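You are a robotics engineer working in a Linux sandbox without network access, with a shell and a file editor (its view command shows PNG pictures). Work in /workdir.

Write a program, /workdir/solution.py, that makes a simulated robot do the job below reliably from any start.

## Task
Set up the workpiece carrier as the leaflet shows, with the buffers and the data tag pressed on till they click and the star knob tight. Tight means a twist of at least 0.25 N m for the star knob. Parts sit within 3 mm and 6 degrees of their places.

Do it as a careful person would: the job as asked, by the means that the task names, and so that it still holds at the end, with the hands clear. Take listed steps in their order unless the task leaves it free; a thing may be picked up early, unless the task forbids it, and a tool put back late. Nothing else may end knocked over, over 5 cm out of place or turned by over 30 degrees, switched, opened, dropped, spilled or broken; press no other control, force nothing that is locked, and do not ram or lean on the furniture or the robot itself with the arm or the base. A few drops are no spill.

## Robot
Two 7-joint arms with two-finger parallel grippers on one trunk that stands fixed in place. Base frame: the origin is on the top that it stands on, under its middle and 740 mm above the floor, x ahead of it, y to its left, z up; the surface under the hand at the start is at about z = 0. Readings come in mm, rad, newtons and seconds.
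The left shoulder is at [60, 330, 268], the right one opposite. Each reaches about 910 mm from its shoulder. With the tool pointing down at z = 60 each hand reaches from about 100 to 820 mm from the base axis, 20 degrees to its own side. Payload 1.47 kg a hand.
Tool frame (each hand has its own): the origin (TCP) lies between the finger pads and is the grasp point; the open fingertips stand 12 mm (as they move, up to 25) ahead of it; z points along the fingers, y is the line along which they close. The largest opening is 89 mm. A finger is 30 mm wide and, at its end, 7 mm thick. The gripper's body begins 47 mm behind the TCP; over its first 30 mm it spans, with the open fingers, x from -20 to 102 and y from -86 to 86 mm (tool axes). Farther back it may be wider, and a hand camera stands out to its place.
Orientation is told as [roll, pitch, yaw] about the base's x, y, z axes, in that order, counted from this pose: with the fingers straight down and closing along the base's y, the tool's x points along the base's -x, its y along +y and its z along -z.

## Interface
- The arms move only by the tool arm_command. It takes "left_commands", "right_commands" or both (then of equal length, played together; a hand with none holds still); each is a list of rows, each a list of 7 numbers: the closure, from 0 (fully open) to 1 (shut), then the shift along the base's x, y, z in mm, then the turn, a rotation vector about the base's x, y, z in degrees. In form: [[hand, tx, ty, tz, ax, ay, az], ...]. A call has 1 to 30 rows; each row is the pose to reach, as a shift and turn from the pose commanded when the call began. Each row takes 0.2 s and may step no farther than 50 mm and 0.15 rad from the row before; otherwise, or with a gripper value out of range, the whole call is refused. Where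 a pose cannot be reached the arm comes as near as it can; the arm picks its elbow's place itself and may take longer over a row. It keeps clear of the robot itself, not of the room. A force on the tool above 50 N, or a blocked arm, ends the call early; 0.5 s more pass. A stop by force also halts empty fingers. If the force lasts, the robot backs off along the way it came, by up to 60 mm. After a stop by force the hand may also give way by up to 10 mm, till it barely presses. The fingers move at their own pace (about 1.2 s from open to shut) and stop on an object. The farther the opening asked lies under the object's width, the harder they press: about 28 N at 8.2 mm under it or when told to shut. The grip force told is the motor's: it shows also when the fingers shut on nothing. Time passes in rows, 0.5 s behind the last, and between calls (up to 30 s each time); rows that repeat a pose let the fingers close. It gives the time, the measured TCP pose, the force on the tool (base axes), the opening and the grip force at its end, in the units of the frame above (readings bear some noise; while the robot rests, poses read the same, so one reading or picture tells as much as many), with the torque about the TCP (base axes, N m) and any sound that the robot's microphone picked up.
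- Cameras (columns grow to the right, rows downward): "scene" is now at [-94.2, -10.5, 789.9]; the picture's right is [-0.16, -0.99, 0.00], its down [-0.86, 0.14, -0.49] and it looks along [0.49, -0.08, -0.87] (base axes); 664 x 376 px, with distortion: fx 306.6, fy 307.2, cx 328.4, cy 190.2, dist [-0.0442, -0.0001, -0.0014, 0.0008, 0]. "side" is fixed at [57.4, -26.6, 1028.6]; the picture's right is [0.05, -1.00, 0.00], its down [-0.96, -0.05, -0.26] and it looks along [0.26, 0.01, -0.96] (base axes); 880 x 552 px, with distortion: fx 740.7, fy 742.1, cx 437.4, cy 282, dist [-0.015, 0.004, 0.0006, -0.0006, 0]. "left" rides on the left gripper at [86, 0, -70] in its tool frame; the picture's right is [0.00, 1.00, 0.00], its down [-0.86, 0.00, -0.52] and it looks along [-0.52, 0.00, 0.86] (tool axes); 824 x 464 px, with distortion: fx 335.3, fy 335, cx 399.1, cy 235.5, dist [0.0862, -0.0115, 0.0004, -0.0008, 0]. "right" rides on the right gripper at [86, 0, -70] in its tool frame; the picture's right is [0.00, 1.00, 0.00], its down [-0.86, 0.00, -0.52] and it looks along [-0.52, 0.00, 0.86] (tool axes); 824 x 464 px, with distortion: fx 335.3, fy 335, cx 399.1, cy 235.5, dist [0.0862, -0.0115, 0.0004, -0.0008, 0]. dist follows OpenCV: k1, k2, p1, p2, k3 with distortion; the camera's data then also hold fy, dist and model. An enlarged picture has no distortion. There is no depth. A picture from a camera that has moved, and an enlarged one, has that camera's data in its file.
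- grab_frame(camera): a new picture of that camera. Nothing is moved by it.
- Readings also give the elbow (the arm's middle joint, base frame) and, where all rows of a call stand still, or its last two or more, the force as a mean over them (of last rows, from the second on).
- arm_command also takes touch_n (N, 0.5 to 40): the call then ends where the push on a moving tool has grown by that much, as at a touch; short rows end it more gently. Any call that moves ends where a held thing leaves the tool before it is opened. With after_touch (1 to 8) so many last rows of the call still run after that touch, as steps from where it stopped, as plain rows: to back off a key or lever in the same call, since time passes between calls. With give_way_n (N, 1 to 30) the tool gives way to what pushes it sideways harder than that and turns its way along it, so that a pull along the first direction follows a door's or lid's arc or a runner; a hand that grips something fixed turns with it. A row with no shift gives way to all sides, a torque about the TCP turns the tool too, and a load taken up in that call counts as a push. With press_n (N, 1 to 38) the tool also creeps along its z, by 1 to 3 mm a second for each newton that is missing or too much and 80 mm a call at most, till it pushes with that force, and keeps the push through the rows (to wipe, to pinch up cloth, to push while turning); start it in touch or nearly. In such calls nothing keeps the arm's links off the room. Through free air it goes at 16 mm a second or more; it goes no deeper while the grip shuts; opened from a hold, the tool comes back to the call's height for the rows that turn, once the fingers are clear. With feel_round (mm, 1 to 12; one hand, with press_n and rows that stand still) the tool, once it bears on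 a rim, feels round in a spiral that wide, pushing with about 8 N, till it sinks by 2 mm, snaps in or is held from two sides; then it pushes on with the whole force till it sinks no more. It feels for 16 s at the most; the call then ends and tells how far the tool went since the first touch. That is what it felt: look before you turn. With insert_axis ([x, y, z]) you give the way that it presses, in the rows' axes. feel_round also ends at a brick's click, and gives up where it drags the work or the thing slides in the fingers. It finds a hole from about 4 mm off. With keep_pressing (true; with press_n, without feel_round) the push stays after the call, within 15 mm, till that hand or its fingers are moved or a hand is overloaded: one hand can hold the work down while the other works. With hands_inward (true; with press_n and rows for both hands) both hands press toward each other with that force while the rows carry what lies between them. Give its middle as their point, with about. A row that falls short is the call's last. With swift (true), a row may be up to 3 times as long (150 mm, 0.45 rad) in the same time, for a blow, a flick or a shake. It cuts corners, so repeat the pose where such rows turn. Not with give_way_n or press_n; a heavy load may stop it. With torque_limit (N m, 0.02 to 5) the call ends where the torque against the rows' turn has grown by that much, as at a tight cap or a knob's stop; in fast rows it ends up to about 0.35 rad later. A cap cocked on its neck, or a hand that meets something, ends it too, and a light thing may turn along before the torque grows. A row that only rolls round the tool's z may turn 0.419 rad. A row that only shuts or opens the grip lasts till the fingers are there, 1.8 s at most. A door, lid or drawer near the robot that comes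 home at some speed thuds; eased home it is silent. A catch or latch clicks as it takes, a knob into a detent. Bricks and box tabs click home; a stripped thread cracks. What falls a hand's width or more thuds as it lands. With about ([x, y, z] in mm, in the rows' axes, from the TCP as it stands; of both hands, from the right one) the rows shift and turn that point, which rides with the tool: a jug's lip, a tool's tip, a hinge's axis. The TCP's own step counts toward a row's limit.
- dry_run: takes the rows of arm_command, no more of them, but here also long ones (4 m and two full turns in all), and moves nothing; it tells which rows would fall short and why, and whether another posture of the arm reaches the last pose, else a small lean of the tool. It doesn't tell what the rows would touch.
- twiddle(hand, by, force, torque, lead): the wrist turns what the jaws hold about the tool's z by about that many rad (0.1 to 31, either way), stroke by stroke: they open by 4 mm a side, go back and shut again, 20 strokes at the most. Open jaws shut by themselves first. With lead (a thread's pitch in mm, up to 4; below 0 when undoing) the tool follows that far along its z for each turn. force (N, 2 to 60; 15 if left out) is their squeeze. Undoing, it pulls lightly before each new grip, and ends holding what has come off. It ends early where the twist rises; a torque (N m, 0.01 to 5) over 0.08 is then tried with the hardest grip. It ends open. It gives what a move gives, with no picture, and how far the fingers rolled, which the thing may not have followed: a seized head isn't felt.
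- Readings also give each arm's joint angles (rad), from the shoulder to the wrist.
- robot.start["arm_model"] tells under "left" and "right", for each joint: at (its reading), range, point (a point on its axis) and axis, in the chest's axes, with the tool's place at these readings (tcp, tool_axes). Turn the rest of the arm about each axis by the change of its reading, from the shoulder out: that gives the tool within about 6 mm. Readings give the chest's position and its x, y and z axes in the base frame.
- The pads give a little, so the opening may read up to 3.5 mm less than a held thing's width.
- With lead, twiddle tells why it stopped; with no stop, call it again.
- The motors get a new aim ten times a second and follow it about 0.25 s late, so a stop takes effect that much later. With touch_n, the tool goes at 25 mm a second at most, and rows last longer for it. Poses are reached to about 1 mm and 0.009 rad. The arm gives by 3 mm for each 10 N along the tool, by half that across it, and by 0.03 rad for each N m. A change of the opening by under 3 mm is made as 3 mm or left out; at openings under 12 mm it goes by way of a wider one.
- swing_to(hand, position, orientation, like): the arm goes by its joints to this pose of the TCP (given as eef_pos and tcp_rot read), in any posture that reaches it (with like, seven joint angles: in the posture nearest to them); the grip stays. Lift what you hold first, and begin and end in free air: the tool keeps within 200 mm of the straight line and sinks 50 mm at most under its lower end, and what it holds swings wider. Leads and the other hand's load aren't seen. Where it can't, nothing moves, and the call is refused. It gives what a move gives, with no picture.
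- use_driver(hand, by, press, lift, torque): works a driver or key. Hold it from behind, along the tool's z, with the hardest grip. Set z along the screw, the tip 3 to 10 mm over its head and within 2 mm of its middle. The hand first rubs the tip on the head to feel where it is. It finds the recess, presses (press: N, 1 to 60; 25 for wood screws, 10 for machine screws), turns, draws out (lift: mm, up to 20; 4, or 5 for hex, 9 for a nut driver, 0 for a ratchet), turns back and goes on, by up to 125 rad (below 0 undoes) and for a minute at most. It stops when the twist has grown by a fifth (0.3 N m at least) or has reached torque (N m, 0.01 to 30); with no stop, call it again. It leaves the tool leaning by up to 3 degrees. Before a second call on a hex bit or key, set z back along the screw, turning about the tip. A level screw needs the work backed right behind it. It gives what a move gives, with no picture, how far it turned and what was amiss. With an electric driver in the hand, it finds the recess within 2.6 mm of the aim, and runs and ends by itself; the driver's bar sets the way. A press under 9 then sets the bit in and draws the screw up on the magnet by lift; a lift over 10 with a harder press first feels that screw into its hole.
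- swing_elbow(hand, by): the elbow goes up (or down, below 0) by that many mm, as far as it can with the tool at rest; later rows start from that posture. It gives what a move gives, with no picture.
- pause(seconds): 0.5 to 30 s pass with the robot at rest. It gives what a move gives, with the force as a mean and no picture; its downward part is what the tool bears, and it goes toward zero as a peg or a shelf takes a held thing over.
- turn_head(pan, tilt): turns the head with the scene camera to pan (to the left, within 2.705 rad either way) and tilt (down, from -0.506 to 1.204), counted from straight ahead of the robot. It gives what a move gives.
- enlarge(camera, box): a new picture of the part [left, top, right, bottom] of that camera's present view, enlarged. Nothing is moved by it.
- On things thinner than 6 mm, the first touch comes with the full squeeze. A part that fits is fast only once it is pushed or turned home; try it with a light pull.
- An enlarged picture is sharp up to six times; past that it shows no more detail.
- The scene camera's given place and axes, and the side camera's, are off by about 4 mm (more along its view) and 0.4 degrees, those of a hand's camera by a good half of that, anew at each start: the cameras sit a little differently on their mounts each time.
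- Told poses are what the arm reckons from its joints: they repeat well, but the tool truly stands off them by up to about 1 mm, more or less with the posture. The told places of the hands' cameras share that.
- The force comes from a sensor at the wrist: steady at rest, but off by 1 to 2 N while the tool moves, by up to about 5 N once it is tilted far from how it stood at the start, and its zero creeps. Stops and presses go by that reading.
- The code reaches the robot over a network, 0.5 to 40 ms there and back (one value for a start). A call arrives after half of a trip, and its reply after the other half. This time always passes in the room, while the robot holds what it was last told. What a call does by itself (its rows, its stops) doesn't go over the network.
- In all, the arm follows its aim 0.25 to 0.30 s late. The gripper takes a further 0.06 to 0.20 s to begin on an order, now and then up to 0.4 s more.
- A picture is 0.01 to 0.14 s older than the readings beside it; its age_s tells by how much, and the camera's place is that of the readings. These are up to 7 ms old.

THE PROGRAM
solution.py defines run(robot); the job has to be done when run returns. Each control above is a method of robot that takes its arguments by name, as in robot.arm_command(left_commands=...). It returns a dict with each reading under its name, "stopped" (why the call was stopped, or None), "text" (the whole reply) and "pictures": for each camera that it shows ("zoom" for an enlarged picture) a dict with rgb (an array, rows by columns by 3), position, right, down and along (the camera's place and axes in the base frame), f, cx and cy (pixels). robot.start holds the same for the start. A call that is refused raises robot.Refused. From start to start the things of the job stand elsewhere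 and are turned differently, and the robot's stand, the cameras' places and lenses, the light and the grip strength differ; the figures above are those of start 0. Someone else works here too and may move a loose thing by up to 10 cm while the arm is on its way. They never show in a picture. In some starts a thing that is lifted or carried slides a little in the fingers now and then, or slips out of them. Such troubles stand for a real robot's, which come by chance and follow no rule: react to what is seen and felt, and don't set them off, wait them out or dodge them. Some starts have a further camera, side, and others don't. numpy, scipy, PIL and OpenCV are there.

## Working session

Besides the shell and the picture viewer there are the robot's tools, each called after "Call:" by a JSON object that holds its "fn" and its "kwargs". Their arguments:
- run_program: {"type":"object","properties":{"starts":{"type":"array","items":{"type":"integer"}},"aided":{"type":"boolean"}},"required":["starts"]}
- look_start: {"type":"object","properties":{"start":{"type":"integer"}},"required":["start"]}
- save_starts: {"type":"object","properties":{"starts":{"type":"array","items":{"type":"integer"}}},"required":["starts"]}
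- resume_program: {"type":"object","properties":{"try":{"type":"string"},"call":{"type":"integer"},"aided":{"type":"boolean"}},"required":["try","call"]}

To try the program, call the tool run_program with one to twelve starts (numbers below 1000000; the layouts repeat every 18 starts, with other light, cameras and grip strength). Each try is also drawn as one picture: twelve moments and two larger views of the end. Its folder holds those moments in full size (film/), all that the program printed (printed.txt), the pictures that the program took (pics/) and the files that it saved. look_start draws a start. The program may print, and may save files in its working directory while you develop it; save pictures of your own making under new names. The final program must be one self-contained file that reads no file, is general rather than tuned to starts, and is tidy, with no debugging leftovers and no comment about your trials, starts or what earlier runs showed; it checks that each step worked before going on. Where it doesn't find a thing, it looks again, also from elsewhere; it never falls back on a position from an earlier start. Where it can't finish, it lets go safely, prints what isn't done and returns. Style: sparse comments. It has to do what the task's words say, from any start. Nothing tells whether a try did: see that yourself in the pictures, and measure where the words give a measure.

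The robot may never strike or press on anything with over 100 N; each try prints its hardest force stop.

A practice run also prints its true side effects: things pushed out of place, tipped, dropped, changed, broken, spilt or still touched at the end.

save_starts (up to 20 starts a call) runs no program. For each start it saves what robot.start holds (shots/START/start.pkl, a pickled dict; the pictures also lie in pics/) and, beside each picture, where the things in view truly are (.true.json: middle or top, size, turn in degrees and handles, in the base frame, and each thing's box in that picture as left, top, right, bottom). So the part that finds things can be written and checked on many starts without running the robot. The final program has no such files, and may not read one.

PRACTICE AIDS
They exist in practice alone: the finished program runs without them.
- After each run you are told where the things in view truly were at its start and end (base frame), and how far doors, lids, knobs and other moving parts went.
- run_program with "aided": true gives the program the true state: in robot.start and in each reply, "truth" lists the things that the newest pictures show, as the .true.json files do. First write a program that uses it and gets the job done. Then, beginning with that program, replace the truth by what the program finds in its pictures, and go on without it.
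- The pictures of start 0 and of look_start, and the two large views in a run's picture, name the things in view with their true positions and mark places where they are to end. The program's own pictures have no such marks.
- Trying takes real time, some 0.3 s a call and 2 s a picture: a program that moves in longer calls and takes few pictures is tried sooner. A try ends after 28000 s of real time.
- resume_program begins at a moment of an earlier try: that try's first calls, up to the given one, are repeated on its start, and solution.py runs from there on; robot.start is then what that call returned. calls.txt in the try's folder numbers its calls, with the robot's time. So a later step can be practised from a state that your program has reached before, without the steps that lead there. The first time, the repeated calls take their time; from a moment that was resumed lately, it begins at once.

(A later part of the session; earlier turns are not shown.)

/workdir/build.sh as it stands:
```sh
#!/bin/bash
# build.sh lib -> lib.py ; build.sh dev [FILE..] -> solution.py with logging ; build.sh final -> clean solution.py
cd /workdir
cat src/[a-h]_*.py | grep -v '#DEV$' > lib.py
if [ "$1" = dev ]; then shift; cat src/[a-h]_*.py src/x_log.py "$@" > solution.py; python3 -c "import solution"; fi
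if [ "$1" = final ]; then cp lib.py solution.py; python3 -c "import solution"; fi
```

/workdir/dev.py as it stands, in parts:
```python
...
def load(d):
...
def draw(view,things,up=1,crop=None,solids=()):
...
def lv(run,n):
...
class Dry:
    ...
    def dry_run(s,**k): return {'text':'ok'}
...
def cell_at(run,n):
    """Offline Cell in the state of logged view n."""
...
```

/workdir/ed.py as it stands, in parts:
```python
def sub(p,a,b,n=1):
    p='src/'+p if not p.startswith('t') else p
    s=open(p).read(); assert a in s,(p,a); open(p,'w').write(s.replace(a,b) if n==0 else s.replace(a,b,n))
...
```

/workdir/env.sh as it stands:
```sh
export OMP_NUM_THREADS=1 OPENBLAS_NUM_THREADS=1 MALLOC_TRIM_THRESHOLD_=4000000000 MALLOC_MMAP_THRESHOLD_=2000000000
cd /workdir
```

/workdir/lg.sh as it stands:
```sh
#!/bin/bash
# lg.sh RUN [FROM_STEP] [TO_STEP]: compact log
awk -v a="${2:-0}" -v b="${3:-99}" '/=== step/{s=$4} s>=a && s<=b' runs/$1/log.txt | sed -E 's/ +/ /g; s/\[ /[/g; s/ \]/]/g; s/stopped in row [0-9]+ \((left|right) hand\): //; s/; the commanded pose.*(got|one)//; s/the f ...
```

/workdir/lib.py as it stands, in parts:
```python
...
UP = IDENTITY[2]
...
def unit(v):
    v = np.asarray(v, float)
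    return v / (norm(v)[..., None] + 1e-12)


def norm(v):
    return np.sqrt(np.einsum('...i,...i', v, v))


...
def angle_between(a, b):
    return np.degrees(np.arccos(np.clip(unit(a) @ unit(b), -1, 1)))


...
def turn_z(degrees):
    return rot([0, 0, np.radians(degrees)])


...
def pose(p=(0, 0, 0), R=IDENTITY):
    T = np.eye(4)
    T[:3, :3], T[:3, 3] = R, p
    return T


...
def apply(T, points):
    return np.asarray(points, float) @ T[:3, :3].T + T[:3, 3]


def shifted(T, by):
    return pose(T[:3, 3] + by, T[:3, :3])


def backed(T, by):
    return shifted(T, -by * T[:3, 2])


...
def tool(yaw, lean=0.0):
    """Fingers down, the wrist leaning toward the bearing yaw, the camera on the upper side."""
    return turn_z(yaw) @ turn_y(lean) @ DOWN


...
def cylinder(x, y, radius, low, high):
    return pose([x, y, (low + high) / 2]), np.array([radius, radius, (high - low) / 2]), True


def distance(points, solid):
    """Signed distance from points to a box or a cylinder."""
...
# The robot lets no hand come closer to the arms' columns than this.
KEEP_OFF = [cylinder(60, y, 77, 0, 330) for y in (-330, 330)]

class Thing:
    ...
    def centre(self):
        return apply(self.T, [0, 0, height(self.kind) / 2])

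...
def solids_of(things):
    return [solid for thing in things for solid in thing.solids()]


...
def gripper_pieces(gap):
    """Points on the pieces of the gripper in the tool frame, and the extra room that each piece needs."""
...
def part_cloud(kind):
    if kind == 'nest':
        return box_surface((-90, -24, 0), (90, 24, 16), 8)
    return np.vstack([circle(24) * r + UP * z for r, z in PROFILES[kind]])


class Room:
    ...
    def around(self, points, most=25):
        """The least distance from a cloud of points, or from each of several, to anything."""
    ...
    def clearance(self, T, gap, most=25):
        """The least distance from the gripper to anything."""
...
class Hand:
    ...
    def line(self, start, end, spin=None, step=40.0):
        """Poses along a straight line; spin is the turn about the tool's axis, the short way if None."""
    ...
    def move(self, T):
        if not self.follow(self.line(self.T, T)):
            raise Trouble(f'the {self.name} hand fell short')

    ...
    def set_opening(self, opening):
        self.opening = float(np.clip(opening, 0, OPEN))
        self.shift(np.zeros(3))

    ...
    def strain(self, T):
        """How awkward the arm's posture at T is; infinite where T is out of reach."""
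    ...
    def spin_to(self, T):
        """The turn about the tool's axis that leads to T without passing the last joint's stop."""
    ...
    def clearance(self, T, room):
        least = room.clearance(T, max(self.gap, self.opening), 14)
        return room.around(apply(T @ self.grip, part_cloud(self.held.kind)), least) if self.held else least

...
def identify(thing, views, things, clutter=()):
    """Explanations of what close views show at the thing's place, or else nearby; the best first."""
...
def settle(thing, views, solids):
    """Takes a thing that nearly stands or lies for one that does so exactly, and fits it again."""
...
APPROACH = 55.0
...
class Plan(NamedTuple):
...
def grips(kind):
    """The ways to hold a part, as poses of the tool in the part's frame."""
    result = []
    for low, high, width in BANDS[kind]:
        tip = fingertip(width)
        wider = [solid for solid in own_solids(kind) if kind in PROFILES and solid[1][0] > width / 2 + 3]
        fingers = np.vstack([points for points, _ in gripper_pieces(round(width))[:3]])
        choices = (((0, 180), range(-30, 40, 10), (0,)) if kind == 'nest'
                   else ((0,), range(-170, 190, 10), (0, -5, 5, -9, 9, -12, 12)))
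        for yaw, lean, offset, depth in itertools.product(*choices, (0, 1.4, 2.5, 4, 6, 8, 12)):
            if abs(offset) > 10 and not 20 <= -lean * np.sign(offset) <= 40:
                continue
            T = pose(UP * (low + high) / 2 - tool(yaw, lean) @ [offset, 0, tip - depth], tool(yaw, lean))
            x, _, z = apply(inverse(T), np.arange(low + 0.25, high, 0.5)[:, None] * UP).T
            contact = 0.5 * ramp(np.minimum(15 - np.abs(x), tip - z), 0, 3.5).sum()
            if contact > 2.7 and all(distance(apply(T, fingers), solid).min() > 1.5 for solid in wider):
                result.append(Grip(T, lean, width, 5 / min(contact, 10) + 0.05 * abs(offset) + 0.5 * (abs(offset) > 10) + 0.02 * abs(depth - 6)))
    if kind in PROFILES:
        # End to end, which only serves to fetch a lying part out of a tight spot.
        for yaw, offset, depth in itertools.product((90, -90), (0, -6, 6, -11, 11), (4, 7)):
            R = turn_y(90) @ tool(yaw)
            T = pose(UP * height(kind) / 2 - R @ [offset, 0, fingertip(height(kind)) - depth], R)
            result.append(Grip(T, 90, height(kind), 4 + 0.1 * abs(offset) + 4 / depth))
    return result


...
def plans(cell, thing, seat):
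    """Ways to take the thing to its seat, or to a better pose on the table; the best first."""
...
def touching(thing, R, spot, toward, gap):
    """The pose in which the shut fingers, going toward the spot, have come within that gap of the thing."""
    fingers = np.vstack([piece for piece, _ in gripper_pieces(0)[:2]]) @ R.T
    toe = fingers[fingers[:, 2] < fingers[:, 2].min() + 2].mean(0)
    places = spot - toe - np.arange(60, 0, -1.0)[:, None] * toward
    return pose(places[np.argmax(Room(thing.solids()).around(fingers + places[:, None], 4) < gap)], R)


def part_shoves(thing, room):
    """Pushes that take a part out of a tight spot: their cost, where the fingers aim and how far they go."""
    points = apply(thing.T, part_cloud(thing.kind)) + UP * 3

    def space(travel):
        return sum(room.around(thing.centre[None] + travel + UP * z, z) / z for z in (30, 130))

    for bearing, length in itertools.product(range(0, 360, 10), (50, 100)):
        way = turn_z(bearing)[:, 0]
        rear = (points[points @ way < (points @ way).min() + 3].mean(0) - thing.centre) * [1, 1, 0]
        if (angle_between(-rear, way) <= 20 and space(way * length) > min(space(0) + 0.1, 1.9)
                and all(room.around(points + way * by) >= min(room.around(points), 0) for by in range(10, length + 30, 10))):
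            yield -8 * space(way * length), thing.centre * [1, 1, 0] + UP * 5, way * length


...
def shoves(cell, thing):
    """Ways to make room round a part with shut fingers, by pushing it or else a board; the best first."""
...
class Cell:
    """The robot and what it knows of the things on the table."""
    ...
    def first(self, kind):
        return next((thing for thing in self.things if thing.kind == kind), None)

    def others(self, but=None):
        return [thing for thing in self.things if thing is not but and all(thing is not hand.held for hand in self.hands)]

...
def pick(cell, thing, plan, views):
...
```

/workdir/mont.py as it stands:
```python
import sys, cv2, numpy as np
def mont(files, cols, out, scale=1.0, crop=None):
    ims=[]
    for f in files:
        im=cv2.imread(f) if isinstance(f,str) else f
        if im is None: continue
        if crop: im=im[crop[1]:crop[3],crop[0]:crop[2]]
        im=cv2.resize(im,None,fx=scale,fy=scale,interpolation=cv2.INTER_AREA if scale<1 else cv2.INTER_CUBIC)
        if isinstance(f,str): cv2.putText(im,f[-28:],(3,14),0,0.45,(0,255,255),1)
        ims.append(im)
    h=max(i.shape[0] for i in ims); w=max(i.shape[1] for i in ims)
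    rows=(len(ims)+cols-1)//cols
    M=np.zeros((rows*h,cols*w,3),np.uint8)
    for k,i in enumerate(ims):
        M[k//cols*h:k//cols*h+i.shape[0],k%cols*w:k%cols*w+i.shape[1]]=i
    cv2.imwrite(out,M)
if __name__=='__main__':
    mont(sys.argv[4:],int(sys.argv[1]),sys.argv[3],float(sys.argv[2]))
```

```bash
cd /workdir && . ./env.sh && cat > t28.py <<'E'
import pickle, numpy as np
from lib import *
res = pickle.load(open('runs/025_start105/probe.pkl','rb'))
col=np.array([60,-330])
import collections
print(collections.Counter(r[9][:50] for r in res if r[7] is None))
rows=[]
for h,az,rel,lean,spin,gap,lo,k,T,text in res:
    if lo is None or gap==0: continue
    P=[apply(T,p) for p,_ in gripper_pieces(89)]
    rs=[norm(p[:,:2]-col).min() for p in P]
    zs=[p[np.argmin(norm(p[:,:2]-col)),2] for p in P]
    rows.append((min(rs[:4]),h[0],az,rel,lean,spin,lo,k,np.round(rs).astype(int),np.round(zs).astype(int)))
rows.sort(key=lambda r:r[0])
for r in rows[::3]: print(*r[1:])
E
python3 t28.py | cut -c1-200
```

```text
Counter({'every row is in reach': 52})
r 50 90 50 0 136.0 11 [ 84  81  70  53  90 120 122] [ 29  50  58  67 106 163 162]
l 75 0 20 -90 119.0 14 [ 71  74  70  56 100 141 130] [ 41  61  81 101 123  85 192]
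r 50 90 35 180 144.0 10 [ 92  89  78  58  93 152 107] [ 30  40  60  72 113  32 181]
l 75 90 20 180 146.0 8 [ 94  91  80  60  94 152  98] [ 29  44  56  72 141  52 187]
l 75 90 35 0 146.0 8 [ 94  91  80  60  95 130 109] [ 30  40  60  72 113 147 181]
r 50 -45 20 90 107.0 12 [ 67  68  67  63  68 164  89] [ 41  61  81 101 123  85 192]
l 50 -45 20 -90 107.0 12 [67 68 67 63 68 79 89] [ 41  61  81 101 123  85 192]
l 75 -45 35 90 99.0 13 [ 63  67  67  63  83 165 123] [ 58  77  98 121 130  87 189]
r 50 45 20 180 106.0 13 [ 64  68  72  76  72 167  88] [ 23  42  59  72 113  52 187]
l 50 45 0 180 114.0 12 [ 71  69  66  65  51 160  46] [ 33  51  65 113 176 141 316]
r 50 45 35 180 106.0 13 [ 65  74  81  89  95 172 129] [ 29  46  60  72 113  32 181]
r -40 0 20 90 128.0 12 [ 80  83  79  65 109 149 139] [ 41  61  81 101 123  85 192]
l 50 90 20 180 152.0 9 [100  97  86  66 100 157 104] [ 29  44  56  72 141  52 187]
l 75 0 0 90 152.0 9 [100  96  86  66 100 151 104] [ 33  51  65 113 176 141 316]
l 75 0 0 -90 153.0 8 [101  97  87  67 101 152 105] [ 33  51  65 113 176 141 316]
l 75 45 20 -90 112.0 14 [ 72  73  71  67  73 169  94] [ 41  61  81 101 123  85 192]
l 50 45 20 0 110.0 9 [67 72 75 79 75 64 92] [ 23  42  59  72 113 110 187]
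l 75 0 35 90 110.0 9 [ 68  77  78  70 118 148 165] [ 58  77  98 121 130  87 189]
l 75 -45 20 180 111.0 8 [ 68  73  76  80  76 172  93] [ 23  42  59  72 113  52 187]
r 50 -45 35 90 105.0 14 [ 69  72  73  69  88 171 128] [ 58  77  98 121 130  87 189]
l 75 45 0 -90 121.0 12 [ 78  76  72  70  58 167  53] [ 33  51  65 113 176 141 316]
r -40 -45 62 0 107.0 12 [ 70  85  98 109 133 100 195] [ 35  45  53  60  96 140 140]
r -40 -45 20 0 113.0 13 [70 75 78 81 78 66 95] [ 23  42  59  72 113 110 187]
l 75 -45 62 0 108.0 11 [ 71  86  99 110 134 101 195] [ 35  45  53  60  96 140 140]
l 50 45 20 -90 118.0 8 [ 78  79  77  72  79 175  99] [ 41  61  81 101 123  85 192]
r -40 -45 20 90 119.0 14 [ 78  80  78  73  80 176 100] [ 41  61  81 101 123  85 192]
r 0 90 35 180 159.0 9 [107 104  93  73 108 165 120] [ 30  40  60  72 113  32 181]
r 0 45 20 90 120.0 13 [ 79  81  79  74  81  89 101] [ 41  61  81 101 123  85 192]
l 75 0 35 180 71.0 13 [ 74  83  92  99  91 160 126] [ 29  46  60  72 113  32 181]
r 50 -45 35 0 116.0 10 [ 74  83  90  96 104  76 138] [ 29  46  60  72 113 129 181]
l 50 -45 35 180 116.0 10 [ 74  83  90  96 104 182 138] [ 29  46  60  72 113  32 181]
r -40 45 20 180 118.0 8 [ 75  79  82  84  83 178  99] [ 23  42  59  72 113  52 187]
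r 50 0 35 -90 117.0 9 [ 75  84  85  77 125 154 172] [ 58  77  98 121 130  87 189]
r -40 45 35 180 117.0 9 [ 75  84  91  96 104 182 139] [ 29  46  60  72 113  32 181]
r 0 45 20 0 119.0 14 [ 76  80  83  85  84  71 100] [ 23  42  59  72 113 110 187]
r 0 -45 35 180 118.0 8 [ 76  85  91  97 105 183 140] [ 29  46  60  72 113  32 181]
l 50 -45 50 0 116.0 10 [ 76  89  99 107 125  92 176] [ 33  46  58  67 106 139 162]
l 50 -45 62 0 114.0 12 [ 77  91 104 114 139 107 200] [ 35  45  53  60  96 140 140]
r 0 0 50 0 72.0 12 [ 77  90 102 112 116  53 166] [ 33  46  58  67 106 139 162]
r 50 45 35 -90 114.0 12 [ 77  81  82  78  97 180 136] [ 58  77  98 121 130  87 189]
r -40 45 50 0 117.0 9 [ 77  90 100 108 126  93 177] [ 33  46  58  67 106 139 162]
r -40 0 35 180 76.0 8 [ 78  87  96 104  96 165 131] [ 29  46  60  72 113  32 181]
r 0 -45 62 0 116.0 10 [ 79  93 105 116 141 109 202] [ 35  45  53  60  96 140 140]
r 0 45 35 -90 116.0 10 [ 79  83  84  80  99 182 138] [ 58  77  98 121 130  87 189]
r 50 0 62 0 72.0 12 [ 80  94 109 120 133  78 194] [ 35  45  53  60  96 140 140]
r 50 0 50 0 75.0 9 [ 80  92 105 115 119  56 169] [ 33  46  58  67 106 139 162]
r 0 -45 35 -90 117.0 9 [ 80  84  85  80 100 101 139] [ 58  77  98 121 130  87 189]
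l 50 0 20 180 83.0 8 [ 82  87  93  97  78 166  94] [ 23  42  59  72 113  52 187]
r -40 0 20 180 88.0 10 [ 86  92  97 101  83 171  99] [ 23  42  59  72 113  52 187]
l 50 90 35 -90 106.0 13 [ 95  93  91  90  68 173  74] [  3  85  97 116 130  87 189]
r 0 90 35 -90 113.0 13 [102  99  98  97  75 180  80] [  3  85  97 116 130  87 189]
r -40 90 35 -90 117.0 9 [106 103 102 101  79 184  83] [  3  85  97 116 130  87 189]
r 50 45 0 0 182.0 14 [137 134 129 120 119 116 114] [ 33  51  65 113 176 141 316]
l 50 0 20 0 130.0 10 [124 130 136 140 125  54 141] [ 23  42  59  72 113 110 187]
r -40 90 20 -90 147.0 14 [137 135 134 132 109 213  99] [  8  74  87 132 146  85 192]
l 50 90 35 90 155.0 13 [143 141 140 139 117  54 117] [  3  85  97 116 130  87 189]
r 0 90 35 90 163.0 12 [150 149 148 147 125  62 124] [  3  85  97 116 130  87 189]
l 75 90 20 90 167.0 8 [156 155 154 151 129  64 119] [  8  74  87 132 146  85 192]
r -40 90 20 90 176.0 13 [165 163 162 160 138  73 128] [  8  74  87 132 146  85 192]
l 75 45 50 0 211.0 13 [169 180 186 187 214 186 261] [ 33  46  58  67 106 139 162]
```

```bash
cd /workdir && . ./env.sh && cat > v/x_probe2.py <<'E'

def run(robot):
    cell = Cell(robot); cell.reply = robot.pause(seconds=0.5)
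    L, R = cell.hands
    def dry(h, poses): return robot.dry_run(**{h.name + '_commands': h.rows(poses)})['text'].replace('\n', ' / ')
    res = []
    h, col = R, -330
    h.move(pose([330, -200, 250], tool(0, 0)))
    for gap in (88.9, 40, 0):
        h.set_opening(gap)
        for az, rel, lean, spin in ((0, 0, 50, 0), (50, 0, 50, 0), (-40, 0, 50, 0), (0, 0, 35, 90), (0, 45, 50, 0), (0, 0, 35, 180)):
                out = turn_z(az)[:, 0]
                Rm = tool(az + rel, lean) @ turn_z(spin)
                tips = gripper_pieces(40)[0][0]
                def at(r):
                    P = tips @ Rm.T
                    return pose(np.array([60, col, 0]) + out * (r - (P.mean(0) @ out)) + UP * (2 - P[:, 2].min()), Rm)
                U = shifted(at(230), UP * 80)
                ps = h.line(h.T, U, h.spin_to(U))[::-1]
                ps = ps[::int(np.ceil(len(ps) / 5))][::-1] + [at(200)]
                rs = list(range(128, 59, -3))
                text = dry(h, ps + [at(r) for r in rs])
                m = re.findall(r'row (\d+)', text)
                k = int(m[0]) - len(ps) - 1 if m else None
                lo = rs[k] if k is not None and k >= 0 else None
                P=[apply(at(lo or 60),p) for p,_ in gripper_pieces(round(gap))]
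                print(round(h.gap), az, rel, lean, spin, lo, k, [int(norm(p[:,:2]-[60,col]).min()) for p in P], 'body' in text)
E
./build.sh dev v/x_probe2.py
```

```text
(no output)
```

Call:
{"fn": "run_program", "kwargs": {"starts": [105]}}

```text
start 105: the program ran to its end; ended at 7 s after 23 calls; force stops 0; side effects: none; picture: runs/026_start105/film.png
truly, at the start (base frame, mm): carrier plate middle [296.0, 10.0, 39.0], turned 122.0 degrees; brass bush middle [365.0, -175.0, 22.0], turned -90.0 degrees; thin locating pin middle [194.0, -192.0, 11.0], turned 91.0 degrees; brass bush middle [507.0, -311.0, 14.0], turned 90.0 degrees; thick locating pin middle [247.0, -294.0, 27.0], turned 43.0 degrees; nest plate middle [435.0, -235.0, 38.0], turned -90.0 degrees; thick washer middle [415.0, 171.0, 14.0], turned 161.0 degrees; corner buffer middle [494.0, 224.0, 17.0], turned -99.0 degrees; corner buffer middle [357.0, 338.0, 22.0], turned 3.0 degrees; corner buffer middle [297.0, 312.0, 22.0], turned 177.0 degrees; corner buffer middle [328.0, 234.0, 22.0], turned -115.0 degrees; star knob middle [431.0, 342.0, 26.0], turned -73.0 degrees; data tag middle [275.0, 158.0, 15.0], turned 1.0 degrees; buffer board middle [370.0, 270.0, 9.0], turned -90.0 degrees; pin board middle [370.0, -235.0, 15.0], turned -90.0 degrees; leaflet middle [635.0, 20.0, 133.0], turned -90.0 degrees
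truly, at the end (base frame, mm): carrier plate middle [296.0, 10.0, 39.0], turned 122.0 degrees; brass bush middle [365.0, -175.0, 22.0], turned -90.0 degrees; thin locating pin middle [194.0, -192.0, 11.0], turned 91.0 degrees; brass bush middle [507.0, -311.0, 14.0], turned 90.0 degrees; thick locating pin middle [247.0, -294.0, 27.0], turned 43.0 degrees; nest plate middle [435.0, -235.0, 38.0], turned -90.0 degrees; thick washer middle [415.0, 171.0, 14.0], turned 161.0 degrees; corner buffer middle [494.0, 224.0, 17.0], turned -99.0 degrees; corner buffer middle [357.0, 338.0, 22.0], turned 3.0 degrees; corner buffer middle [297.0, 312.0, 22.0], turned 177.0 degrees; corner buffer middle [328.0, 234.0, 22.0], turned -115.0 degrees; star knob middle [431.0, 342.0, 26.0], turned -73.0 degrees; data tag middle [275.0, 158.0, 15.0], turned 1.0 degrees; pin board middle [370.0, -235.0, 15.0], turned -90.0 degrees; buffer board middle [370.0, 270.0, 9.0], turned -90.0 degrees; orange wiper middle [352.0, 557.0, 19.0], its own corners [[253.0, 536.0, 26.0], [265.0, 613.0, 1.0], [451.0, 656.0, 1.0], [323.0, 512.0, 10.0]], 28% lying open
89 0 0 50 0 71 19 [76, 89, 101, 111, 115, 52, 165] True
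89 50 0 50 0 74 18 [79, 91, 104, 114, 118, 55, 168] True
89 -40 0 50 0 74 18 [79, 91, 104, 114, 118, 55, 168] True
89 0 0 35 90 122 2 [80, 89, 90, 82, 130, 158, 176] True
89 0 45 50 0 119 3 [79, 91, 101, 109, 128, 95, 178] True
89 0 0 35 180 71 19 [74, 83, 92, 99, 91, 160, 125] True
39 0 0 50 0 86 14 [71, 85, 99, 109, 130, 67, 180] True
39 50 0 50 0 83 15 [68, 82, 96, 106, 127, 64, 177] True
39 -40 0 50 0 83 15 [68, 82, 96, 106, 127, 64, 177] True
39 0 0 35 90 110 6 [81, 90, 91, 83, 118, 148, 164] True
39 0 45 50 0 104 8 [72, 81, 87, 91, 115, 80, 165] True
39 0 0 35 180 86 14 [70, 81, 91, 99, 106, 175, 140] True
0 0 0 50 0 89 13 [71, 86, 99, 110, 133, 70, 183] True
0 50 0 50 0 83 15 [65, 80, 93, 104, 127, 64, 177] True
0 -40 0 50 0 83 15 [65, 80, 93, 104, 127, 64, 177] True
0 0 0 35 90 92 12 [79, 88, 89, 81, 100, 132, 146] True
0 0 45 50 0 89 13 [72, 79, 82, 83, 102, 65, 153] True
0 0 0 35 180 89 13 [70, 81, 91, 99, 109, 178, 143] True
```

```bash
cd /workdir && . ./env.sh && cat dev.py | head -90; W=220 ./lg.sh 023_start105 | tail -22
```

```text
import json,glob,sys,os,pickle,time
from lib import *
import lib
from mont import mont
np.set_printoptions(precision=2,suppress=True,linewidth=200)
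NAMES={'carrier plate':'carrier','buffer board':'board A','pin board':'board B','nest plate':'nest','leaflet':'leaflet','corner buffer':'buffer','data tag':'tag','brass bush':'bush','thin locating pin':'thin pin','thick locating pin':'thick pin','thick washer':'washer','star knob':'knob'}
DIRS=sorted(glob.glob('runs/00[678]_*'))
class H:
    def __init__(s,n): s.name=n; s.mount=np.eye(4); s.side=1 if n=='left' else -1; s.balance=np.ones(3)
def load(d):
    D=json.load(open(d+'/data.json')); hands={n:H(n) for n in ('left','right')}; views=[]
    for e in D['log']:
        p=dict(e['cam']); p['rgb']=cv2.imread(d+'/d%02d.png'%e['n'])[...,::-1]
        v=View(p,hands[e['hand']],np.array(e['T']),e['gap']); v.tag=e['tag']; v.n=e['n']; views.append(v)
    truth=[]
    for t in D['truth']:
        k=NAMES[t['name']]
        if any(x.kind==k and norm(x.c-t['centre'])<4 for x in truth): continue
        T=pose(np.array(t['centre'])-UP*t['size'][2]/2,turn_z(t['yaw']))
        if k not in PROFILES and k!='nest': T[2,3]=0
        if k=='leaflet': T=T@pose([0,-96.5,0])
        th=Thing(k,T); th.t=t; th.c=np.array(t['centre']); truth.append(th)
    return hands,views,truth
def draw(view,things,up=1,crop=None,solids=()):
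    im=cv2.resize(view.rgb.astype(np.uint8)[...,::-1],None,fx=up,fy=up,interpolation=cv2.INTER_CUBIC)
    for t in things:
        pts=outline(t.kind,apply(inverse(t.T),view.eye),1.5)[0]
        pts=apply(t.T,pts); pts=pts[view.sees(pts,solids)]
        for u in (view.project(pts)+0.5)*up-0.5: cv2.circle(im,tuple(np.round(u*16).astype(int)),12,(255,0,255),-1,cv2.LINE_AA,4)
    if crop is not None:
        X,r=crop; u=view.project(X)*up; h=int(r*view.scale(X)*up)
        im=cv2.getRectSubPix(im,(2*h,2*h),tuple(map(float,u)))
    return im
def loadcal(d):
    hands,views,truth=load(d); c=pickle.load(open(d+'/cal.pkl','rb'))
    for n,h in hands.items(): h.mount=c['mount'][n]
    for v in views: v.slack=c['slack'].get(v.n,np.eye(4))
    for t in truth:
        if t.kind in c['plates']: t.T=c['plates'][t.kind]
    return hands,views,truth
def full(d):
    hands,views,truth=loadcal(d); P=pickle.load(open(d+'/parts.pkl','rb'))
    for i,T in P.items(): truth[i].T=T
    for h in hands.values(): h.mat=np.mean([mat_colour(v) for v in views[:4] if v.hand is h],0)
    flats=[t for t in truth if t.kind not in PROFILES]; parts=[t for t in truth if t.kind in PROFILES]
    return hands,views,flats,parts
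def lv(run,n):
    s=pickle.load(open('runs/%s/v%03d.pkl'%(run,n),'rb')); h=H(s['hand']); hs=s['hands'][s['hand']=='right']; h.mount=hs['mount']; h.mat=hs['mat']
    p=dict(position=s['told'][:3,3],right=s['told'][:3,0],down=s['told'][:3,1],along=s['told'][:3,2],f=s['f'],cx=s['middle'][0],cy=s['middle'][1],rgb=cv2.imdecode(s['png'],1))
    v=View(p,h,s['T'],s['gap']); v.n=n; v.things=[]
    for k,T,sc,seat in s['things']:
        t=Thing(k,T,sc); t.seat=seat; v.things.append(t)
    v.held=None if hs['held'] is None else v.things[hs['held']]; v.grip=hs['grip']; v.s=s
    v.first=lambda kind:next(t for t in v.things if t.kind==kind)
    return v
class Dry:
    class Refused(Exception): pass
    def dry_run(s,**k): return {'text':'ok'}
    def swing_elbow(s,**k): raise s.Refused('dry')
def cell_at(run,n):
    """Offline Cell in the state of logged view n."""
    s=pickle.load(open('runs/%s/v%03d.pkl'%(run,n),'rb')); z=pickle.load(open(sorted(glob.glob('runs/%s/state*.pkl'%run))[-1],'rb'))
    r=Dry(); r.start=z['start']; c=Cell(r); c.reply=s['reply']; c.clutter=s['clutter']; c.bare=z['bare']
    for k,T,sc,seat in s['things']:
        t=Thing(k,T,sc); t.seat=seat; c.things.append(t)
    for h,d in zip(c.hands,s['hands']):
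        h.mount,h.mat,h.opening,h.grip=d['mount'],d['mat'],d['opening'],d['grip']; h.held=None if d['held'] is None else c.things[d['held']]
    return c
def put(hand,T,gap=None):
    r=hand.cell.reply=dict(hand.cell.reply); r[hand.name+'_eef_pos']=T[:3,3]; r[hand.name+'_tcp_rot']=Rotation.from_matrix(T[:3,:3]@DOWN).as_euler('xyz')
    q=hand.chain.solve(T)
    if q is not None: r[hand.name+'_joint angles']=q
    if gap is not None: r[hand.name+'_finger_gap']=gap; hand.opening=gap
1002.5 elbow right [21. -156. 506.] [-66. -257. 528.] [-32. -207. 523.]
1034.0 things leaflet 539,15,132 t0 s0; nest 434,-234,38 t0 s94; carrier 296,8,10 t0 s85; board B 369,-234,12 t0 s95; board A 369,269,5 t0 s63; knob 430,341,27 t7 s101; bush 133,-340,13 t90 s22; thick pin 246,-293,27 t1 
1063.7 inspect bush [133.41 -340.93 13.25] [95, 96] [('bush', 93, 109), ('bush', 93, 108), ('bush', 18, 36), ('bush', 45, 20)] [133.25 -340.87 13.11]
1063.7 TROUBLE the bush cannot be grasped
1090.8 elbow right [-71. -249. 523.] [70. -297. 564.] [27. -283. 560.]
1096.3 elbow right [101. -114. 469.] [-66. -257. 528.] [-27. -204. 523.]
1100.4 elbow left [-135. 339. 493.] [-74. 442. 509.] [-106. 399. 505.]
1114.0 elbow left [-106. 358. 514.] [-64. 257. 529.] [-92. 313. 524.]
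1117.8 elbow right [-144. -182. 427.] [-74. -442. 509.] [-109. -391. 505.]
1130.6 elbow right [-104. -354. 516.] [-63. -257. 529.] [-89. -308. 525.]
1130.6 things leaflet 539,15,132 t0 s0; nest 433,-235,39 t0 s93; carrier 296,8,10 t0 s86; board B 368,-235,12 t0 s93; board A 369,269,5 t0 s64; knob 430,341,26 t6 s98; bush 132,-339,8 t88 s25; thick pin 246,-293,29 t0 s5
1161.2 elbow right [-135. -448. 459.] [1. -275. 555.] [-41. -317. 548.]
1169.6 inspect bush [132. -339.33 8.78] [101, 102] [('bush', 90, 110), ('bush', 90, 108), ('tag', 142, 11), ('bush', 64, 9)] [132.61 -340.51 12.92]
1169.6 TROUBLE the bush cannot be grasped
1195.8 elbow right [-206. -198. 244.] [63. -320. 565.] [-1. -299. 558.]
1201.7 elbow right [-109. -457. 477.] [-66. -257. 528.] [-94. -317. 522.]
1234.8 things leaflet 539,15,132 t0 s0; nest 433,-235,38 t0 s95; carrier 296,8,10 t0 s86; board B 368,-235,12 t0 s93; board A 369,269,5 t0 s63; knob 433,341,24 t26 s74; bush 131,-341,10 t89 s55; thick pin 246,-294,27 t0 
1263.4 elbow right [-140. -460. 446.] [1. -275. 555.] [-40. -320. 548.]
1266.2 inspect bush [131.78 -341.88 10.15] [107, 108] [('bush', 91, 111), ('bush', 92, 110), ('bush', 35, 28), ('tag', 52, 23)] [133.31 -340.79 12.99]
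1266.2 TROUBLE the bush cannot be grasped
1289.8 elbow right [-57. -254. 531.] [70. -297. 564.] [31. -283. 561.]
1295.4 elbow right [106. -114. 467.] [-63. -257. 529.] [-32. -209. 524.]
```

```bash
cd /workdir && . ./env.sh && cat > t29.py <<'E'
from dev import *
import itertools, time
c=cell_at('023_start105',96)
th=min((t for t in c.things if t.kind=='bush' and t.seat is None), key=lambda t:t.centre[0])
v=[lv('023_start105',n) for n in (95,96)]
best=identify(th,v,c.others(but=th),c.clutter)[0]; th.T=settle(best,v,solids_of(c.others(but=th))).T
print(th.centre,th.axis, norm(th.centre[:2]-[60,-330]))
cv2.imwrite('pics/b105.png',np.hstack([draw(x,[th],1,(th.centre,70))[:400,:400] if False else cv2.resize(draw(x,[th],1,(th.centre,60)),(450,450)) for x in v]))
home=c.first('carrier').T@pose((36,0,6))
pickle.dump(th.T,open('v/b105.pkl','wb'))
for name,K in (('77',[cylinder(60,y,77,0,330) for y in (-330,330)]),('70/80',[cylinder(60,y,r,lo,330) for y in (-330,330) for r,lo in ((70,0),(79,45))]),('67/80',[cylinder(60,y,r,lo,330) for y in (-330,330) for r,lo in ((67,0),(79,45))])):
    lib.KEEP_OFF=K
    t=time.time()
    P=list(itertools.islice(plans(c,th,home),4))
    print(name,time.time()-t)
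    for p in P: print('  ',p.hand.name,round(p.cost,1),p.grip.lean,p.grip.width,p.pick[:3,2],p.pick[:3,3],[int(norm(apply(p.pick,q)[:,:2]-[60,-330]).min()) for q,_ in gripper_pieces(round(p.opening))])
    S=list(itertools.islice(shoves(c,th),2))
    for h,pu,T,tr in S: print('  shove',h.name,pu.kind,T[:3,2],tr)
E
timeout 500 python3 t29.py
```

```text
[ 133.41 -340.72   13.04] [ 0.44  0.9  -0.  ] 74.18465592256496
77 1.191551685333252
70/80 1.2542219161987305
67/80 1.68581223487854
```

View /workdir/pics/b105.png

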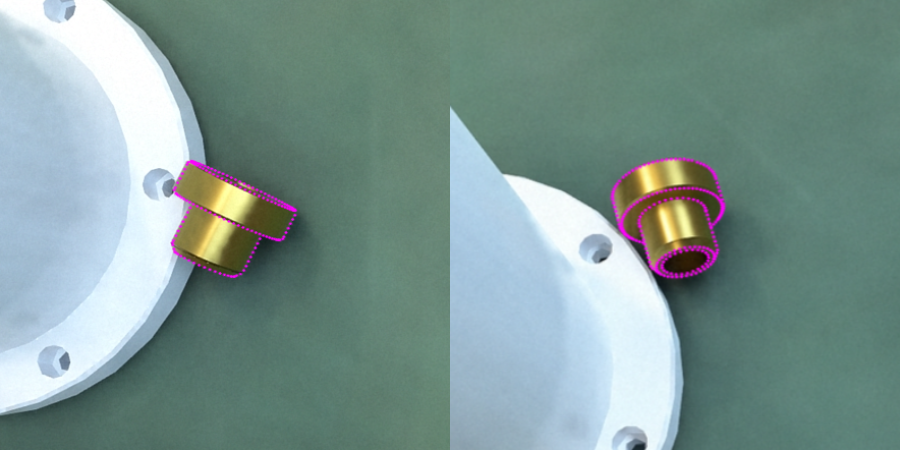

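```bash
cd /workdir && . ./env.sh && cat ed.py && cat > e.py <<'E'
from ed import *
sub(B, "KEEP_OFF = [cylinder(60, y, 77, 0, 330) for y in (-330, 330)]", "KEEP_OFF = [cylinder(60, y, radius, low, 330) for y in (-330, 330) for radius, low in ((72, 0), (77, 40))]")
sub(F, """    for bearing, length in itertools.product(range(0, 360, 10), (50, 100)):
        way = turn_z(bearing)[:, 0]
""", """    for bearing, length in itertools.product(range(0, 360, 10), (50, 100)):
        way, across = turn_z(bearing).T[:2]
""")
sub(F, """            yield -8 * space(way * length), thing.centre * [1, 1, 0] + UP * 5, way * length
""", """            for aside in (0, -9, 9):
                yield abs(aside) / 2 - 8 * space(way * length), thing.centre * [1, 1, 0] + UP * 5 + aside * across, way * length
""")
sub(F, "(0, -6, 6, -11, 11), (4, 7)):", "(0, -6, 6, -11, 11), (-2, 4, 7)):")
sub(F, "4 + 0.1 * abs(offset) + 4 / depth))", "6 + 0.1 * abs(offset) - depth / 5))")
E
python3 e.py && ./build.sh lib && cat > t29.py <<'E'
from dev import *
import itertools, time
c=cell_at('023_start105',96)
th=min((t for t in c.things if t.kind=='bush' and t.seat is None), key=lambda t:t.centre[0])
T0=pickle.load(open('v/b105.pkl','rb')); th.T=T0
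home=c.first('carrier').T@pose((36,0,6))
def show():
    t=time.time()
    P=list(itertools.islice(plans(c,th,home),2))
    print(th.centre,th.axis,round(time.time()-t))
    for p in P: print('  ',p.hand.name,round(p.cost,1),p.grip.lean,p.grip.width,p.pick[:3,2],p.pick[:3,3],[int(norm(apply(p.pick,q)[:,:2]-[60,-330]).min()) for q,_ in gripper_pieces(round(p.opening))])
    t=time.time()
    S=list(itertools.islice(shoves(c,th),2))
    for h,pu,T,tr in S: print('  shove',round(time.time()-t),h.name,pu.kind,T[:3,2],tr,[int(norm(apply(T,q)[:,:2]-[60,-330]).min()) for q,_ in gripper_pieces(0)])
show()
for a in (40,80,120,200):
    cc=th.centre
    th.T=pose(cc)@pose(R=turn_z(a))@pose(-cc)@T0
    show(); th.T=T0
E
timeout 500 python3 t29.py
```

```text
def sub(p,a,b,n=1):
    p='src/'+p if not p.startswith('t') else p
    s=open(p).read(); assert a in s,(p,a); open(p,'w').write(s.replace(a,b) if n==0 else s.replace(a,b,n))
def between(p,a,b,new):
    p='src/'+p; s=open(p).read(); i=s.index(a); j=s.index(b,i) if b else len(s); open(p,'w').write(s[:i]+new+s[j:])
A,B,C,D,E,F,G,H='a_geometry.py b_things.py c_motion.py d_vision.py e_finding.py f_planning.py g_cell.py h_job.py'.split()
[ 133.41 -340.72   13.04] [ 0.44  0.9  -0.  ] 2
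[ 133.41 -340.72   13.04] [-0.24  0.97 -0.  ] 1
[ 133.41 -340.72   13.04] [-0.81  0.59 -0.  ] 1
[ 133.41 -340.72   13.04] [-1.   -0.06 -0.  ] 1
[ 133.41 -340.72   13.04] [-0.11 -0.99 -0.  ] 1
```

```bash
cd /workdir && . ./env.sh && cat > t30.py <<'E'
from dev import *
import itertools, time
c=cell_at('023_start105',96)
th=min((t for t in c.things if t.kind=='bush' and t.seat is None), key=lambda t:t.centre[0])
T0=pickle.load(open('v/b105.pkl','rb')); th.T=T0
room=c.room(but=th)
print([(s[0][:3,3].round(),s[1].round()) for s in c.clutter])
print([(round(a,1),np.round(tr)) for a,sp,tr in part_shoves(th,room)][::3])
pts=apply(th.T,part_cloud('bush'))+UP*3
print(room.around(pts), [ (round(distance(pts,s).min()),s[0][:3,3].round(),s[1].round()) for s in room.solids if distance(pts,s).min()<60])
for b in range(0,360,20):
    way=turn_z(b)[:,0]
    rear = (pts[pts @ way < (pts @ way).min() + 3].mean(0) - th.centre) * [1, 1, 0]
    print(b, round(angle_between(-rear,way)), [round(float(room.around(pts+way*by)),1) for by in range(10,80,10)], [round(float(sum(room.around(th.centre[None]+way*l+UP*z,z)/z for z in (30,130))),2) for l in (0,50,100)])
E
timeout 500 python3 t30.py
```

```text
[(array([292., 558.,  40.]), array([16., 38., 40.])), (array([324., 548.,  40.]), array([16., 60., 40.])), (array([356., 544.,  40.]), array([16., 64., 40.])), (array([388., 548.,  40.]), array([16., 60., 40.])), (array([420., 578.,  40.]), array([16., 30., 40.])), (array([484., 568.,  40.]), array([16., 12., 40.])), (array([516., 548.,  40.]), array([16., 60., 40.])), (array([548., 546.,  40.]), array([16., 62., 40.])), (array([580., 546.,  40.]), array([16., 34., 40.]))]
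[(np.float64(-10.9), array([50.,  0.,  0.])), (np.float64(-14.0), array([100.,   0.,   0.])), (np.float64(-10.7), array([47., 17.,  0.])), (np.float64(-9.7), array([94., 34.,  0.])), (np.float64(-10.5), array([43., 25.,  0.])), (np.float64(-10.5), array([87., 50.,  0.])), (np.float64(-10.3), array([38., 32.,  0.])), (np.float64(-13.1), array([77., 64.,  0.])), (np.float64(-10.0), array([32., 38.,  0.])), (np.float64(-12.7), array([64., 77.,  0.])), (np.float64(-8.7), array([25., 43.,  0.])), (np.float64(-12.2), array([50., 87.,  0.])), (np.float64(-6.7), array([17., 47.,  0.])), (np.float64(-11.6), array([34., 94.,  0.])), (np.float64(-4.5), array([ 9., 49.,  0.])), (np.float64(-11.0), array([17., 98.,  0.])), (np.float64(-6.0), array([  0., -50.,   0.])), (np.float64(-11.4), array([   0., -100.,    0.])), (np.float64(-8.1), array([  9., -49.,   0.])), (np.float64(-12.0), array([ 17., -98.,   0.])), (np.float64(-9.9), array([ 17., -47.,   0.])), (np.float64(-12.5), array([ 34., -94.,   0.])), (np.float64(-10.2), array([ 25., -43.,   0.])), (np.float64(-12.9), array([ 50., -87.,   0.])), (np.float64(-10.4), array([ 32., -38.,   0.])), (np.float64(-13.3), array([ 64., -77.,   0.])), (np.float64(-10.6), array([ 38., -32.,   0.])), (np.float64(-13.6), array([ 77., -64.,   0.])), (np.float64(-10.9), array([49., -9.,  0.])), (np.float64(-14.0), array([ 98., -17.,   0.]))]
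-9.535750053354356 [(-10, array([  60., -330.,  165.]), array([ 72.,  72., 165.])), (10, array([  60., -330.,  185.]), array([ 77.,  77., 145.])), (-1, array([  60., -330.,    6.]), array([64., 64.,  6.])), (12, array([  60., -330.,   95.]), array([50., 50., 95.]))]
0 6 [0.5, 2.3, 2.3, 2.3, 2.3, 2.3, 2.3] [-0.12, 1.36, 1.74]
20 11 [-0.4, 2.3, 2.3, 2.3, 2.3, 2.3, 2.3] [-0.12, 1.34, 1.21]
40 5 [-2.6, 2.3, 2.3, 2.3, 2.3, 2.3, 2.3] [-0.12, 1.28, 1.63]
60 4 [-5.5, -0.8, 2.3, 2.3, 2.3, 2.3, 2.3] [-0.12, 1.09, 1.52]
80 6 [-8.8, -7.2, -4.2, -0.2, 2.3, 2.3, 2.3] [-0.12, 0.56, 1.38]
100 6 [-12.3, -14.2, -14.4, -13.3, -10.4, -6.2, -0.8] [-0.12, -0.07, 1.11]
120 24 [-15.3, -19.7, -22.2, -23.2, -23.7, -23.2, -21.1] [-0.12, -0.6, 0.1]
140 21 [-17.5, -22.7, -25.2, -27.9, -29.3, -29.7, -29.4] [-0.12, -1.31, -0.79]
160 25 [-18.2, -24.7, -28.9, -29.7, -29.7, -29.7, -29.7] [-0.12, -1.82, -1.71]
180 16 [-18.5, -24.7, -28.9, -29.7, -29.7, -29.7, -29.7] [-0.12, -1.83, -1.81]
200 4 [-18.2, -24.6, -27.2, -29.7, -29.7, -29.7, -29.7] [-0.12, -1.42, -0.97]
220 21 [-16.5, -21.5, -24.2, -25.6, -27.1, -27.1, -26.5] [-0.12, -0.72, -0.08]
240 4 [-13.6, -16.0, -16.9, -17.3, -16.0, -13.0, -8.5] [-0.12, -0.14, 0.95]
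260 25 [-10.2, -9.2, -6.7, -3.8, 0.3, 2.3, 2.3] [-0.12, 0.46, 1.35]
280 10 [-6.8, -2.6, 2.3, 2.3, 2.3, 2.3, 2.3] [-0.12, 1.01, 1.5]
300 9 [-3.7, 2.3, 2.3, 2.3, 2.3, 2.3, 2.3] [-0.12, 1.27, 1.62]
320 19 [-1.4, 2.3, 2.3, 2.3, 2.3, 2.3, 2.3] [-0.12, 1.33, 1.7]
340 33 [0.0, 2.3, 2.3, 2.3, 2.3, 2.3, 2.3] [-0.12, 1.36, 1.74]
```

```bash
cd /workdir && . ./env.sh && cat > e.py <<'E'
from ed import *
sub(F, """            for aside in (0, -9, 9):
                yield abs(aside) / 2 - 8 * space(way * length), thing.centre * [1, 1, 0] + UP * 5 + aside * across, way * length
""", """            for aside in (0, -9, 9):
                spot = thing.centre * [1, 1, 0] + UP * 5 + aside * across
                if room.around(spot[None] + rear - 8 * way + UP * 10) > 7:
                    yield abs(aside) / 2 - 8 * space(way * length), spot, way * length
""")
sub(F, "(0, -6, 6, -11, 11), (-2, 4, 7)):", "(0, -6, 6, -11, 11), (4, 7)):")
sub(F, "6 + 0.1 * abs(offset) - depth / 5))", "4 + 0.1 * abs(offset) + 4 / depth))")
E
python3 e.py && ./build.sh lib && timeout 500 python3 t29.py
```

```text
[ 133.41 -340.72   13.04] [ 0.44  0.9  -0.  ] 2
[ 133.41 -340.72   13.04] [-0.24  0.97 -0.  ] 1
[ 133.41 -340.72   13.04] [-0.81  0.59 -0.  ] 1
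[ 133.41 -340.72   13.04] [-1.   -0.06 -0.  ] 1
[ 133.41 -340.72   13.04] [-0.11 -0.99 -0.  ] 1
```

```bash
cd /workdir && . ./env.sh && cat > t30.py <<'E'
from dev import *
import itertools, time
c=cell_at('023_start105',96)
th=min((t for t in c.things if t.kind=='bush' and t.seat is None), key=lambda t:t.centre[0])
T0=pickle.load(open('v/b105.pkl','rb')); th.T=T0
room=c.room(but=th)
S=list(part_shoves(th,room)); print(len(S),[(round(float(a),1),np.round(sp[:2]-th.centre[:2]).tolist(),np.round(tr[:2]).tolist()) for a,sp,tr in S])
leanings = [(0, 0), *itertools.product(range(0, 360, 30), (20, 35, 50))]
res=[]
for cost,spot,travel in S:
    way=unit(travel)
    for (yaw, lean), spin in itertools.product(leanings, range(0, 360, 90)):
        R = tool(np.degrees(np.arctan2(way[1], way[0])) + yaw, lean) @ turn_z(spin)
        T=touching(th,R,spot,way,3.5)
        poses = [backed(T, by) for by in (0, 20, APPROACH)] + [shifted(T, travel * k / 5) for k in range(1, 6)]
        cl=[room.clearance(each,0,2) for each in poses]
        res.append((min(cl),yaw,lean,spin,travel.round(),np.round(cl,1),[h.strain(T) for h in c.hands] if min(cl)>-2 else None))
res.sort(key=lambda r:-r[0])
for r in res[:15]: print(r)
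E
timeout 500 python3 t30.py
```

```text
6 [(-4.2, [8.0, -5.0], [25.0, 43.0]), (-7.7, [8.0, -5.0], [50.0, 87.0]), (-2.2, [8.0, -3.0], [17.0, 47.0]), (-7.1, [8.0, -3.0], [34.0, 94.0]), (0.0, [9.0, -2.0], [9.0, 49.0]), (-6.5, [9.0, -2.0], [17.0, 98.0])]
(np.float64(0.003633459499283731), 270, 50, 270, array([17., 47.,  0.]), array([0. , 2. , 2. , 0. , 0. , 0. , 0.5, 2. ]), [inf, np.float64(0.07939231497514854)])
(np.float64(-0.9334491740215904), 270, 50, 90, array([17., 47.,  0.]), array([ 0. ,  1.9,  2. , -0.9, -0.9, -0.9, -0.9, -0.9]), [inf, np.float64(0.07943386291786192)])
(np.float64(-2.633842607114639), 270, 50, 270, array([ 9., 49.,  0.]), array([ 2. ,  2. ,  2. ,  1.6,  1.5,  1.5,  1.5, -2.6]), None)
(np.float64(-2.6338426071513847), 270, 50, 90, array([ 9., 49.,  0.]), array([ 2. ,  2. ,  2. ,  1.6,  1.5,  1.5,  1.5, -2.6]), None)
(np.float64(-2.641826345210305), 270, 35, 90, array([17., 47.,  0.]), array([-2.6,  2. ,  2. , -2.6, -2.6, -2.6, -2.1, -0.2]), None)
(np.float64(-2.6418263452208635), 270, 35, 270, array([17., 47.,  0.]), array([-2.6,  2. ,  2. , -2.6, -2.6, -2.6, -2.1, -0.2]), None)
(np.float64(-3.5000000000000284), 0, 0, 0, array([17., 47.,  0.]), array([-3.5, -2.9, -2.9, -3.5, -3.5, -3.5, -3.5, -3.5]), None)
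(np.float64(-3.5000000000000284), 0, 0, 180, array([17., 47.,  0.]), array([-3.5, -2.9, -2.9, -3.5, -3.5, -3.5, -3.5, -3.5]), None)
(np.float64(-3.5000000000000284), 0, 0, 0, array([34., 94.,  0.]), array([-3.5, -2.9, -2.9, -3.5, -3.5, -1.5, -1.9, -1.3]), None)
(np.float64(-3.5000000000000284), 0, 0, 180, array([34., 94.,  0.]), array([-3.5, -2.9, -2.9, -3.5, -3.5, -1.5, -1.9, -1.3]), None)
(np.float64(-3.5000000000000284), 0, 0, 0, array([ 9., 49.,  0.]), array([-3.5, -0. , -0. , -3.5, -3.5, -3.5, -3.5, -3.5]), None)
(np.float64(-3.5000000000000284), 0, 0, 180, array([ 9., 49.,  0.]), array([-3.5, -0. , -0. , -3.5, -3.5, -3.5, -3.5, -3.5]), None)
(np.float64(-3.69856408077014), 270, 50, 270, array([50., 87.,  0.]), array([-3.7,  2. ,  2. , -3.7, -0.3,  2. ,  2. , -2.5]), None)
(np.float64(-3.7100571696527425), 270, 50, 270, array([25., 43.,  0.]), array([-3.7,  2. ,  2. , -3.7, -3.7, -2.7, -0.3,  2. ]), None)
(np.float64(-3.737161801807929), 270, 35, 90, array([34., 94.,  0.]), array([-2.6,  2. ,  2. , -2.6, -2.1, -3.7,  2. , -0.9]), None)
```

```bash
cd /workdir && . ./env.sh && cat > e.py <<'E'
from ed import *
sub(F, """            for aside in (0, -9, 9):
                spot = thing.centre * [1, 1, 0] + UP * 5 + aside * across
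                if room.around(spot[None] + rear - 8 * way + UP * 10) > 7:
                    yield abs(aside) / 2 - 8 * space(way * length), spot, way * length
""", """            for aside in np.array([0, -0.25, 0.25, -0.42, 0.42]) * min(np.ptp(points @ across), 30):
                spot = thing.centre * [1, 1, 0] + UP * 5 + aside * across
                if room.around(spot[None] + rear - 8 * way + UP * 10) > 5:
                    yield abs(aside) / 2 - 8 * space(way * length), spot, way * length
""")
E
python3 e.py && ./build.sh lib && timeout 500 python3 t29.py
```

```text
[ 133.41 -340.72   13.04] [ 0.44  0.9  -0.  ] 2
[ 133.41 -340.72   13.04] [-0.24  0.97 -0.  ] 1
[ 133.41 -340.72   13.04] [-0.81  0.59 -0.  ] 1
[ 133.41 -340.72   13.04] [-1.   -0.06 -0.  ] 1
  shove 12 right bush [-0.72  0.26 -0.64] [17.1  46.98  0.  ] [75, 88, 95, 93, 123, 150, 183]
[ 133.41 -340.72   13.04] [-0.11 -0.99 -0.  ] 1
```

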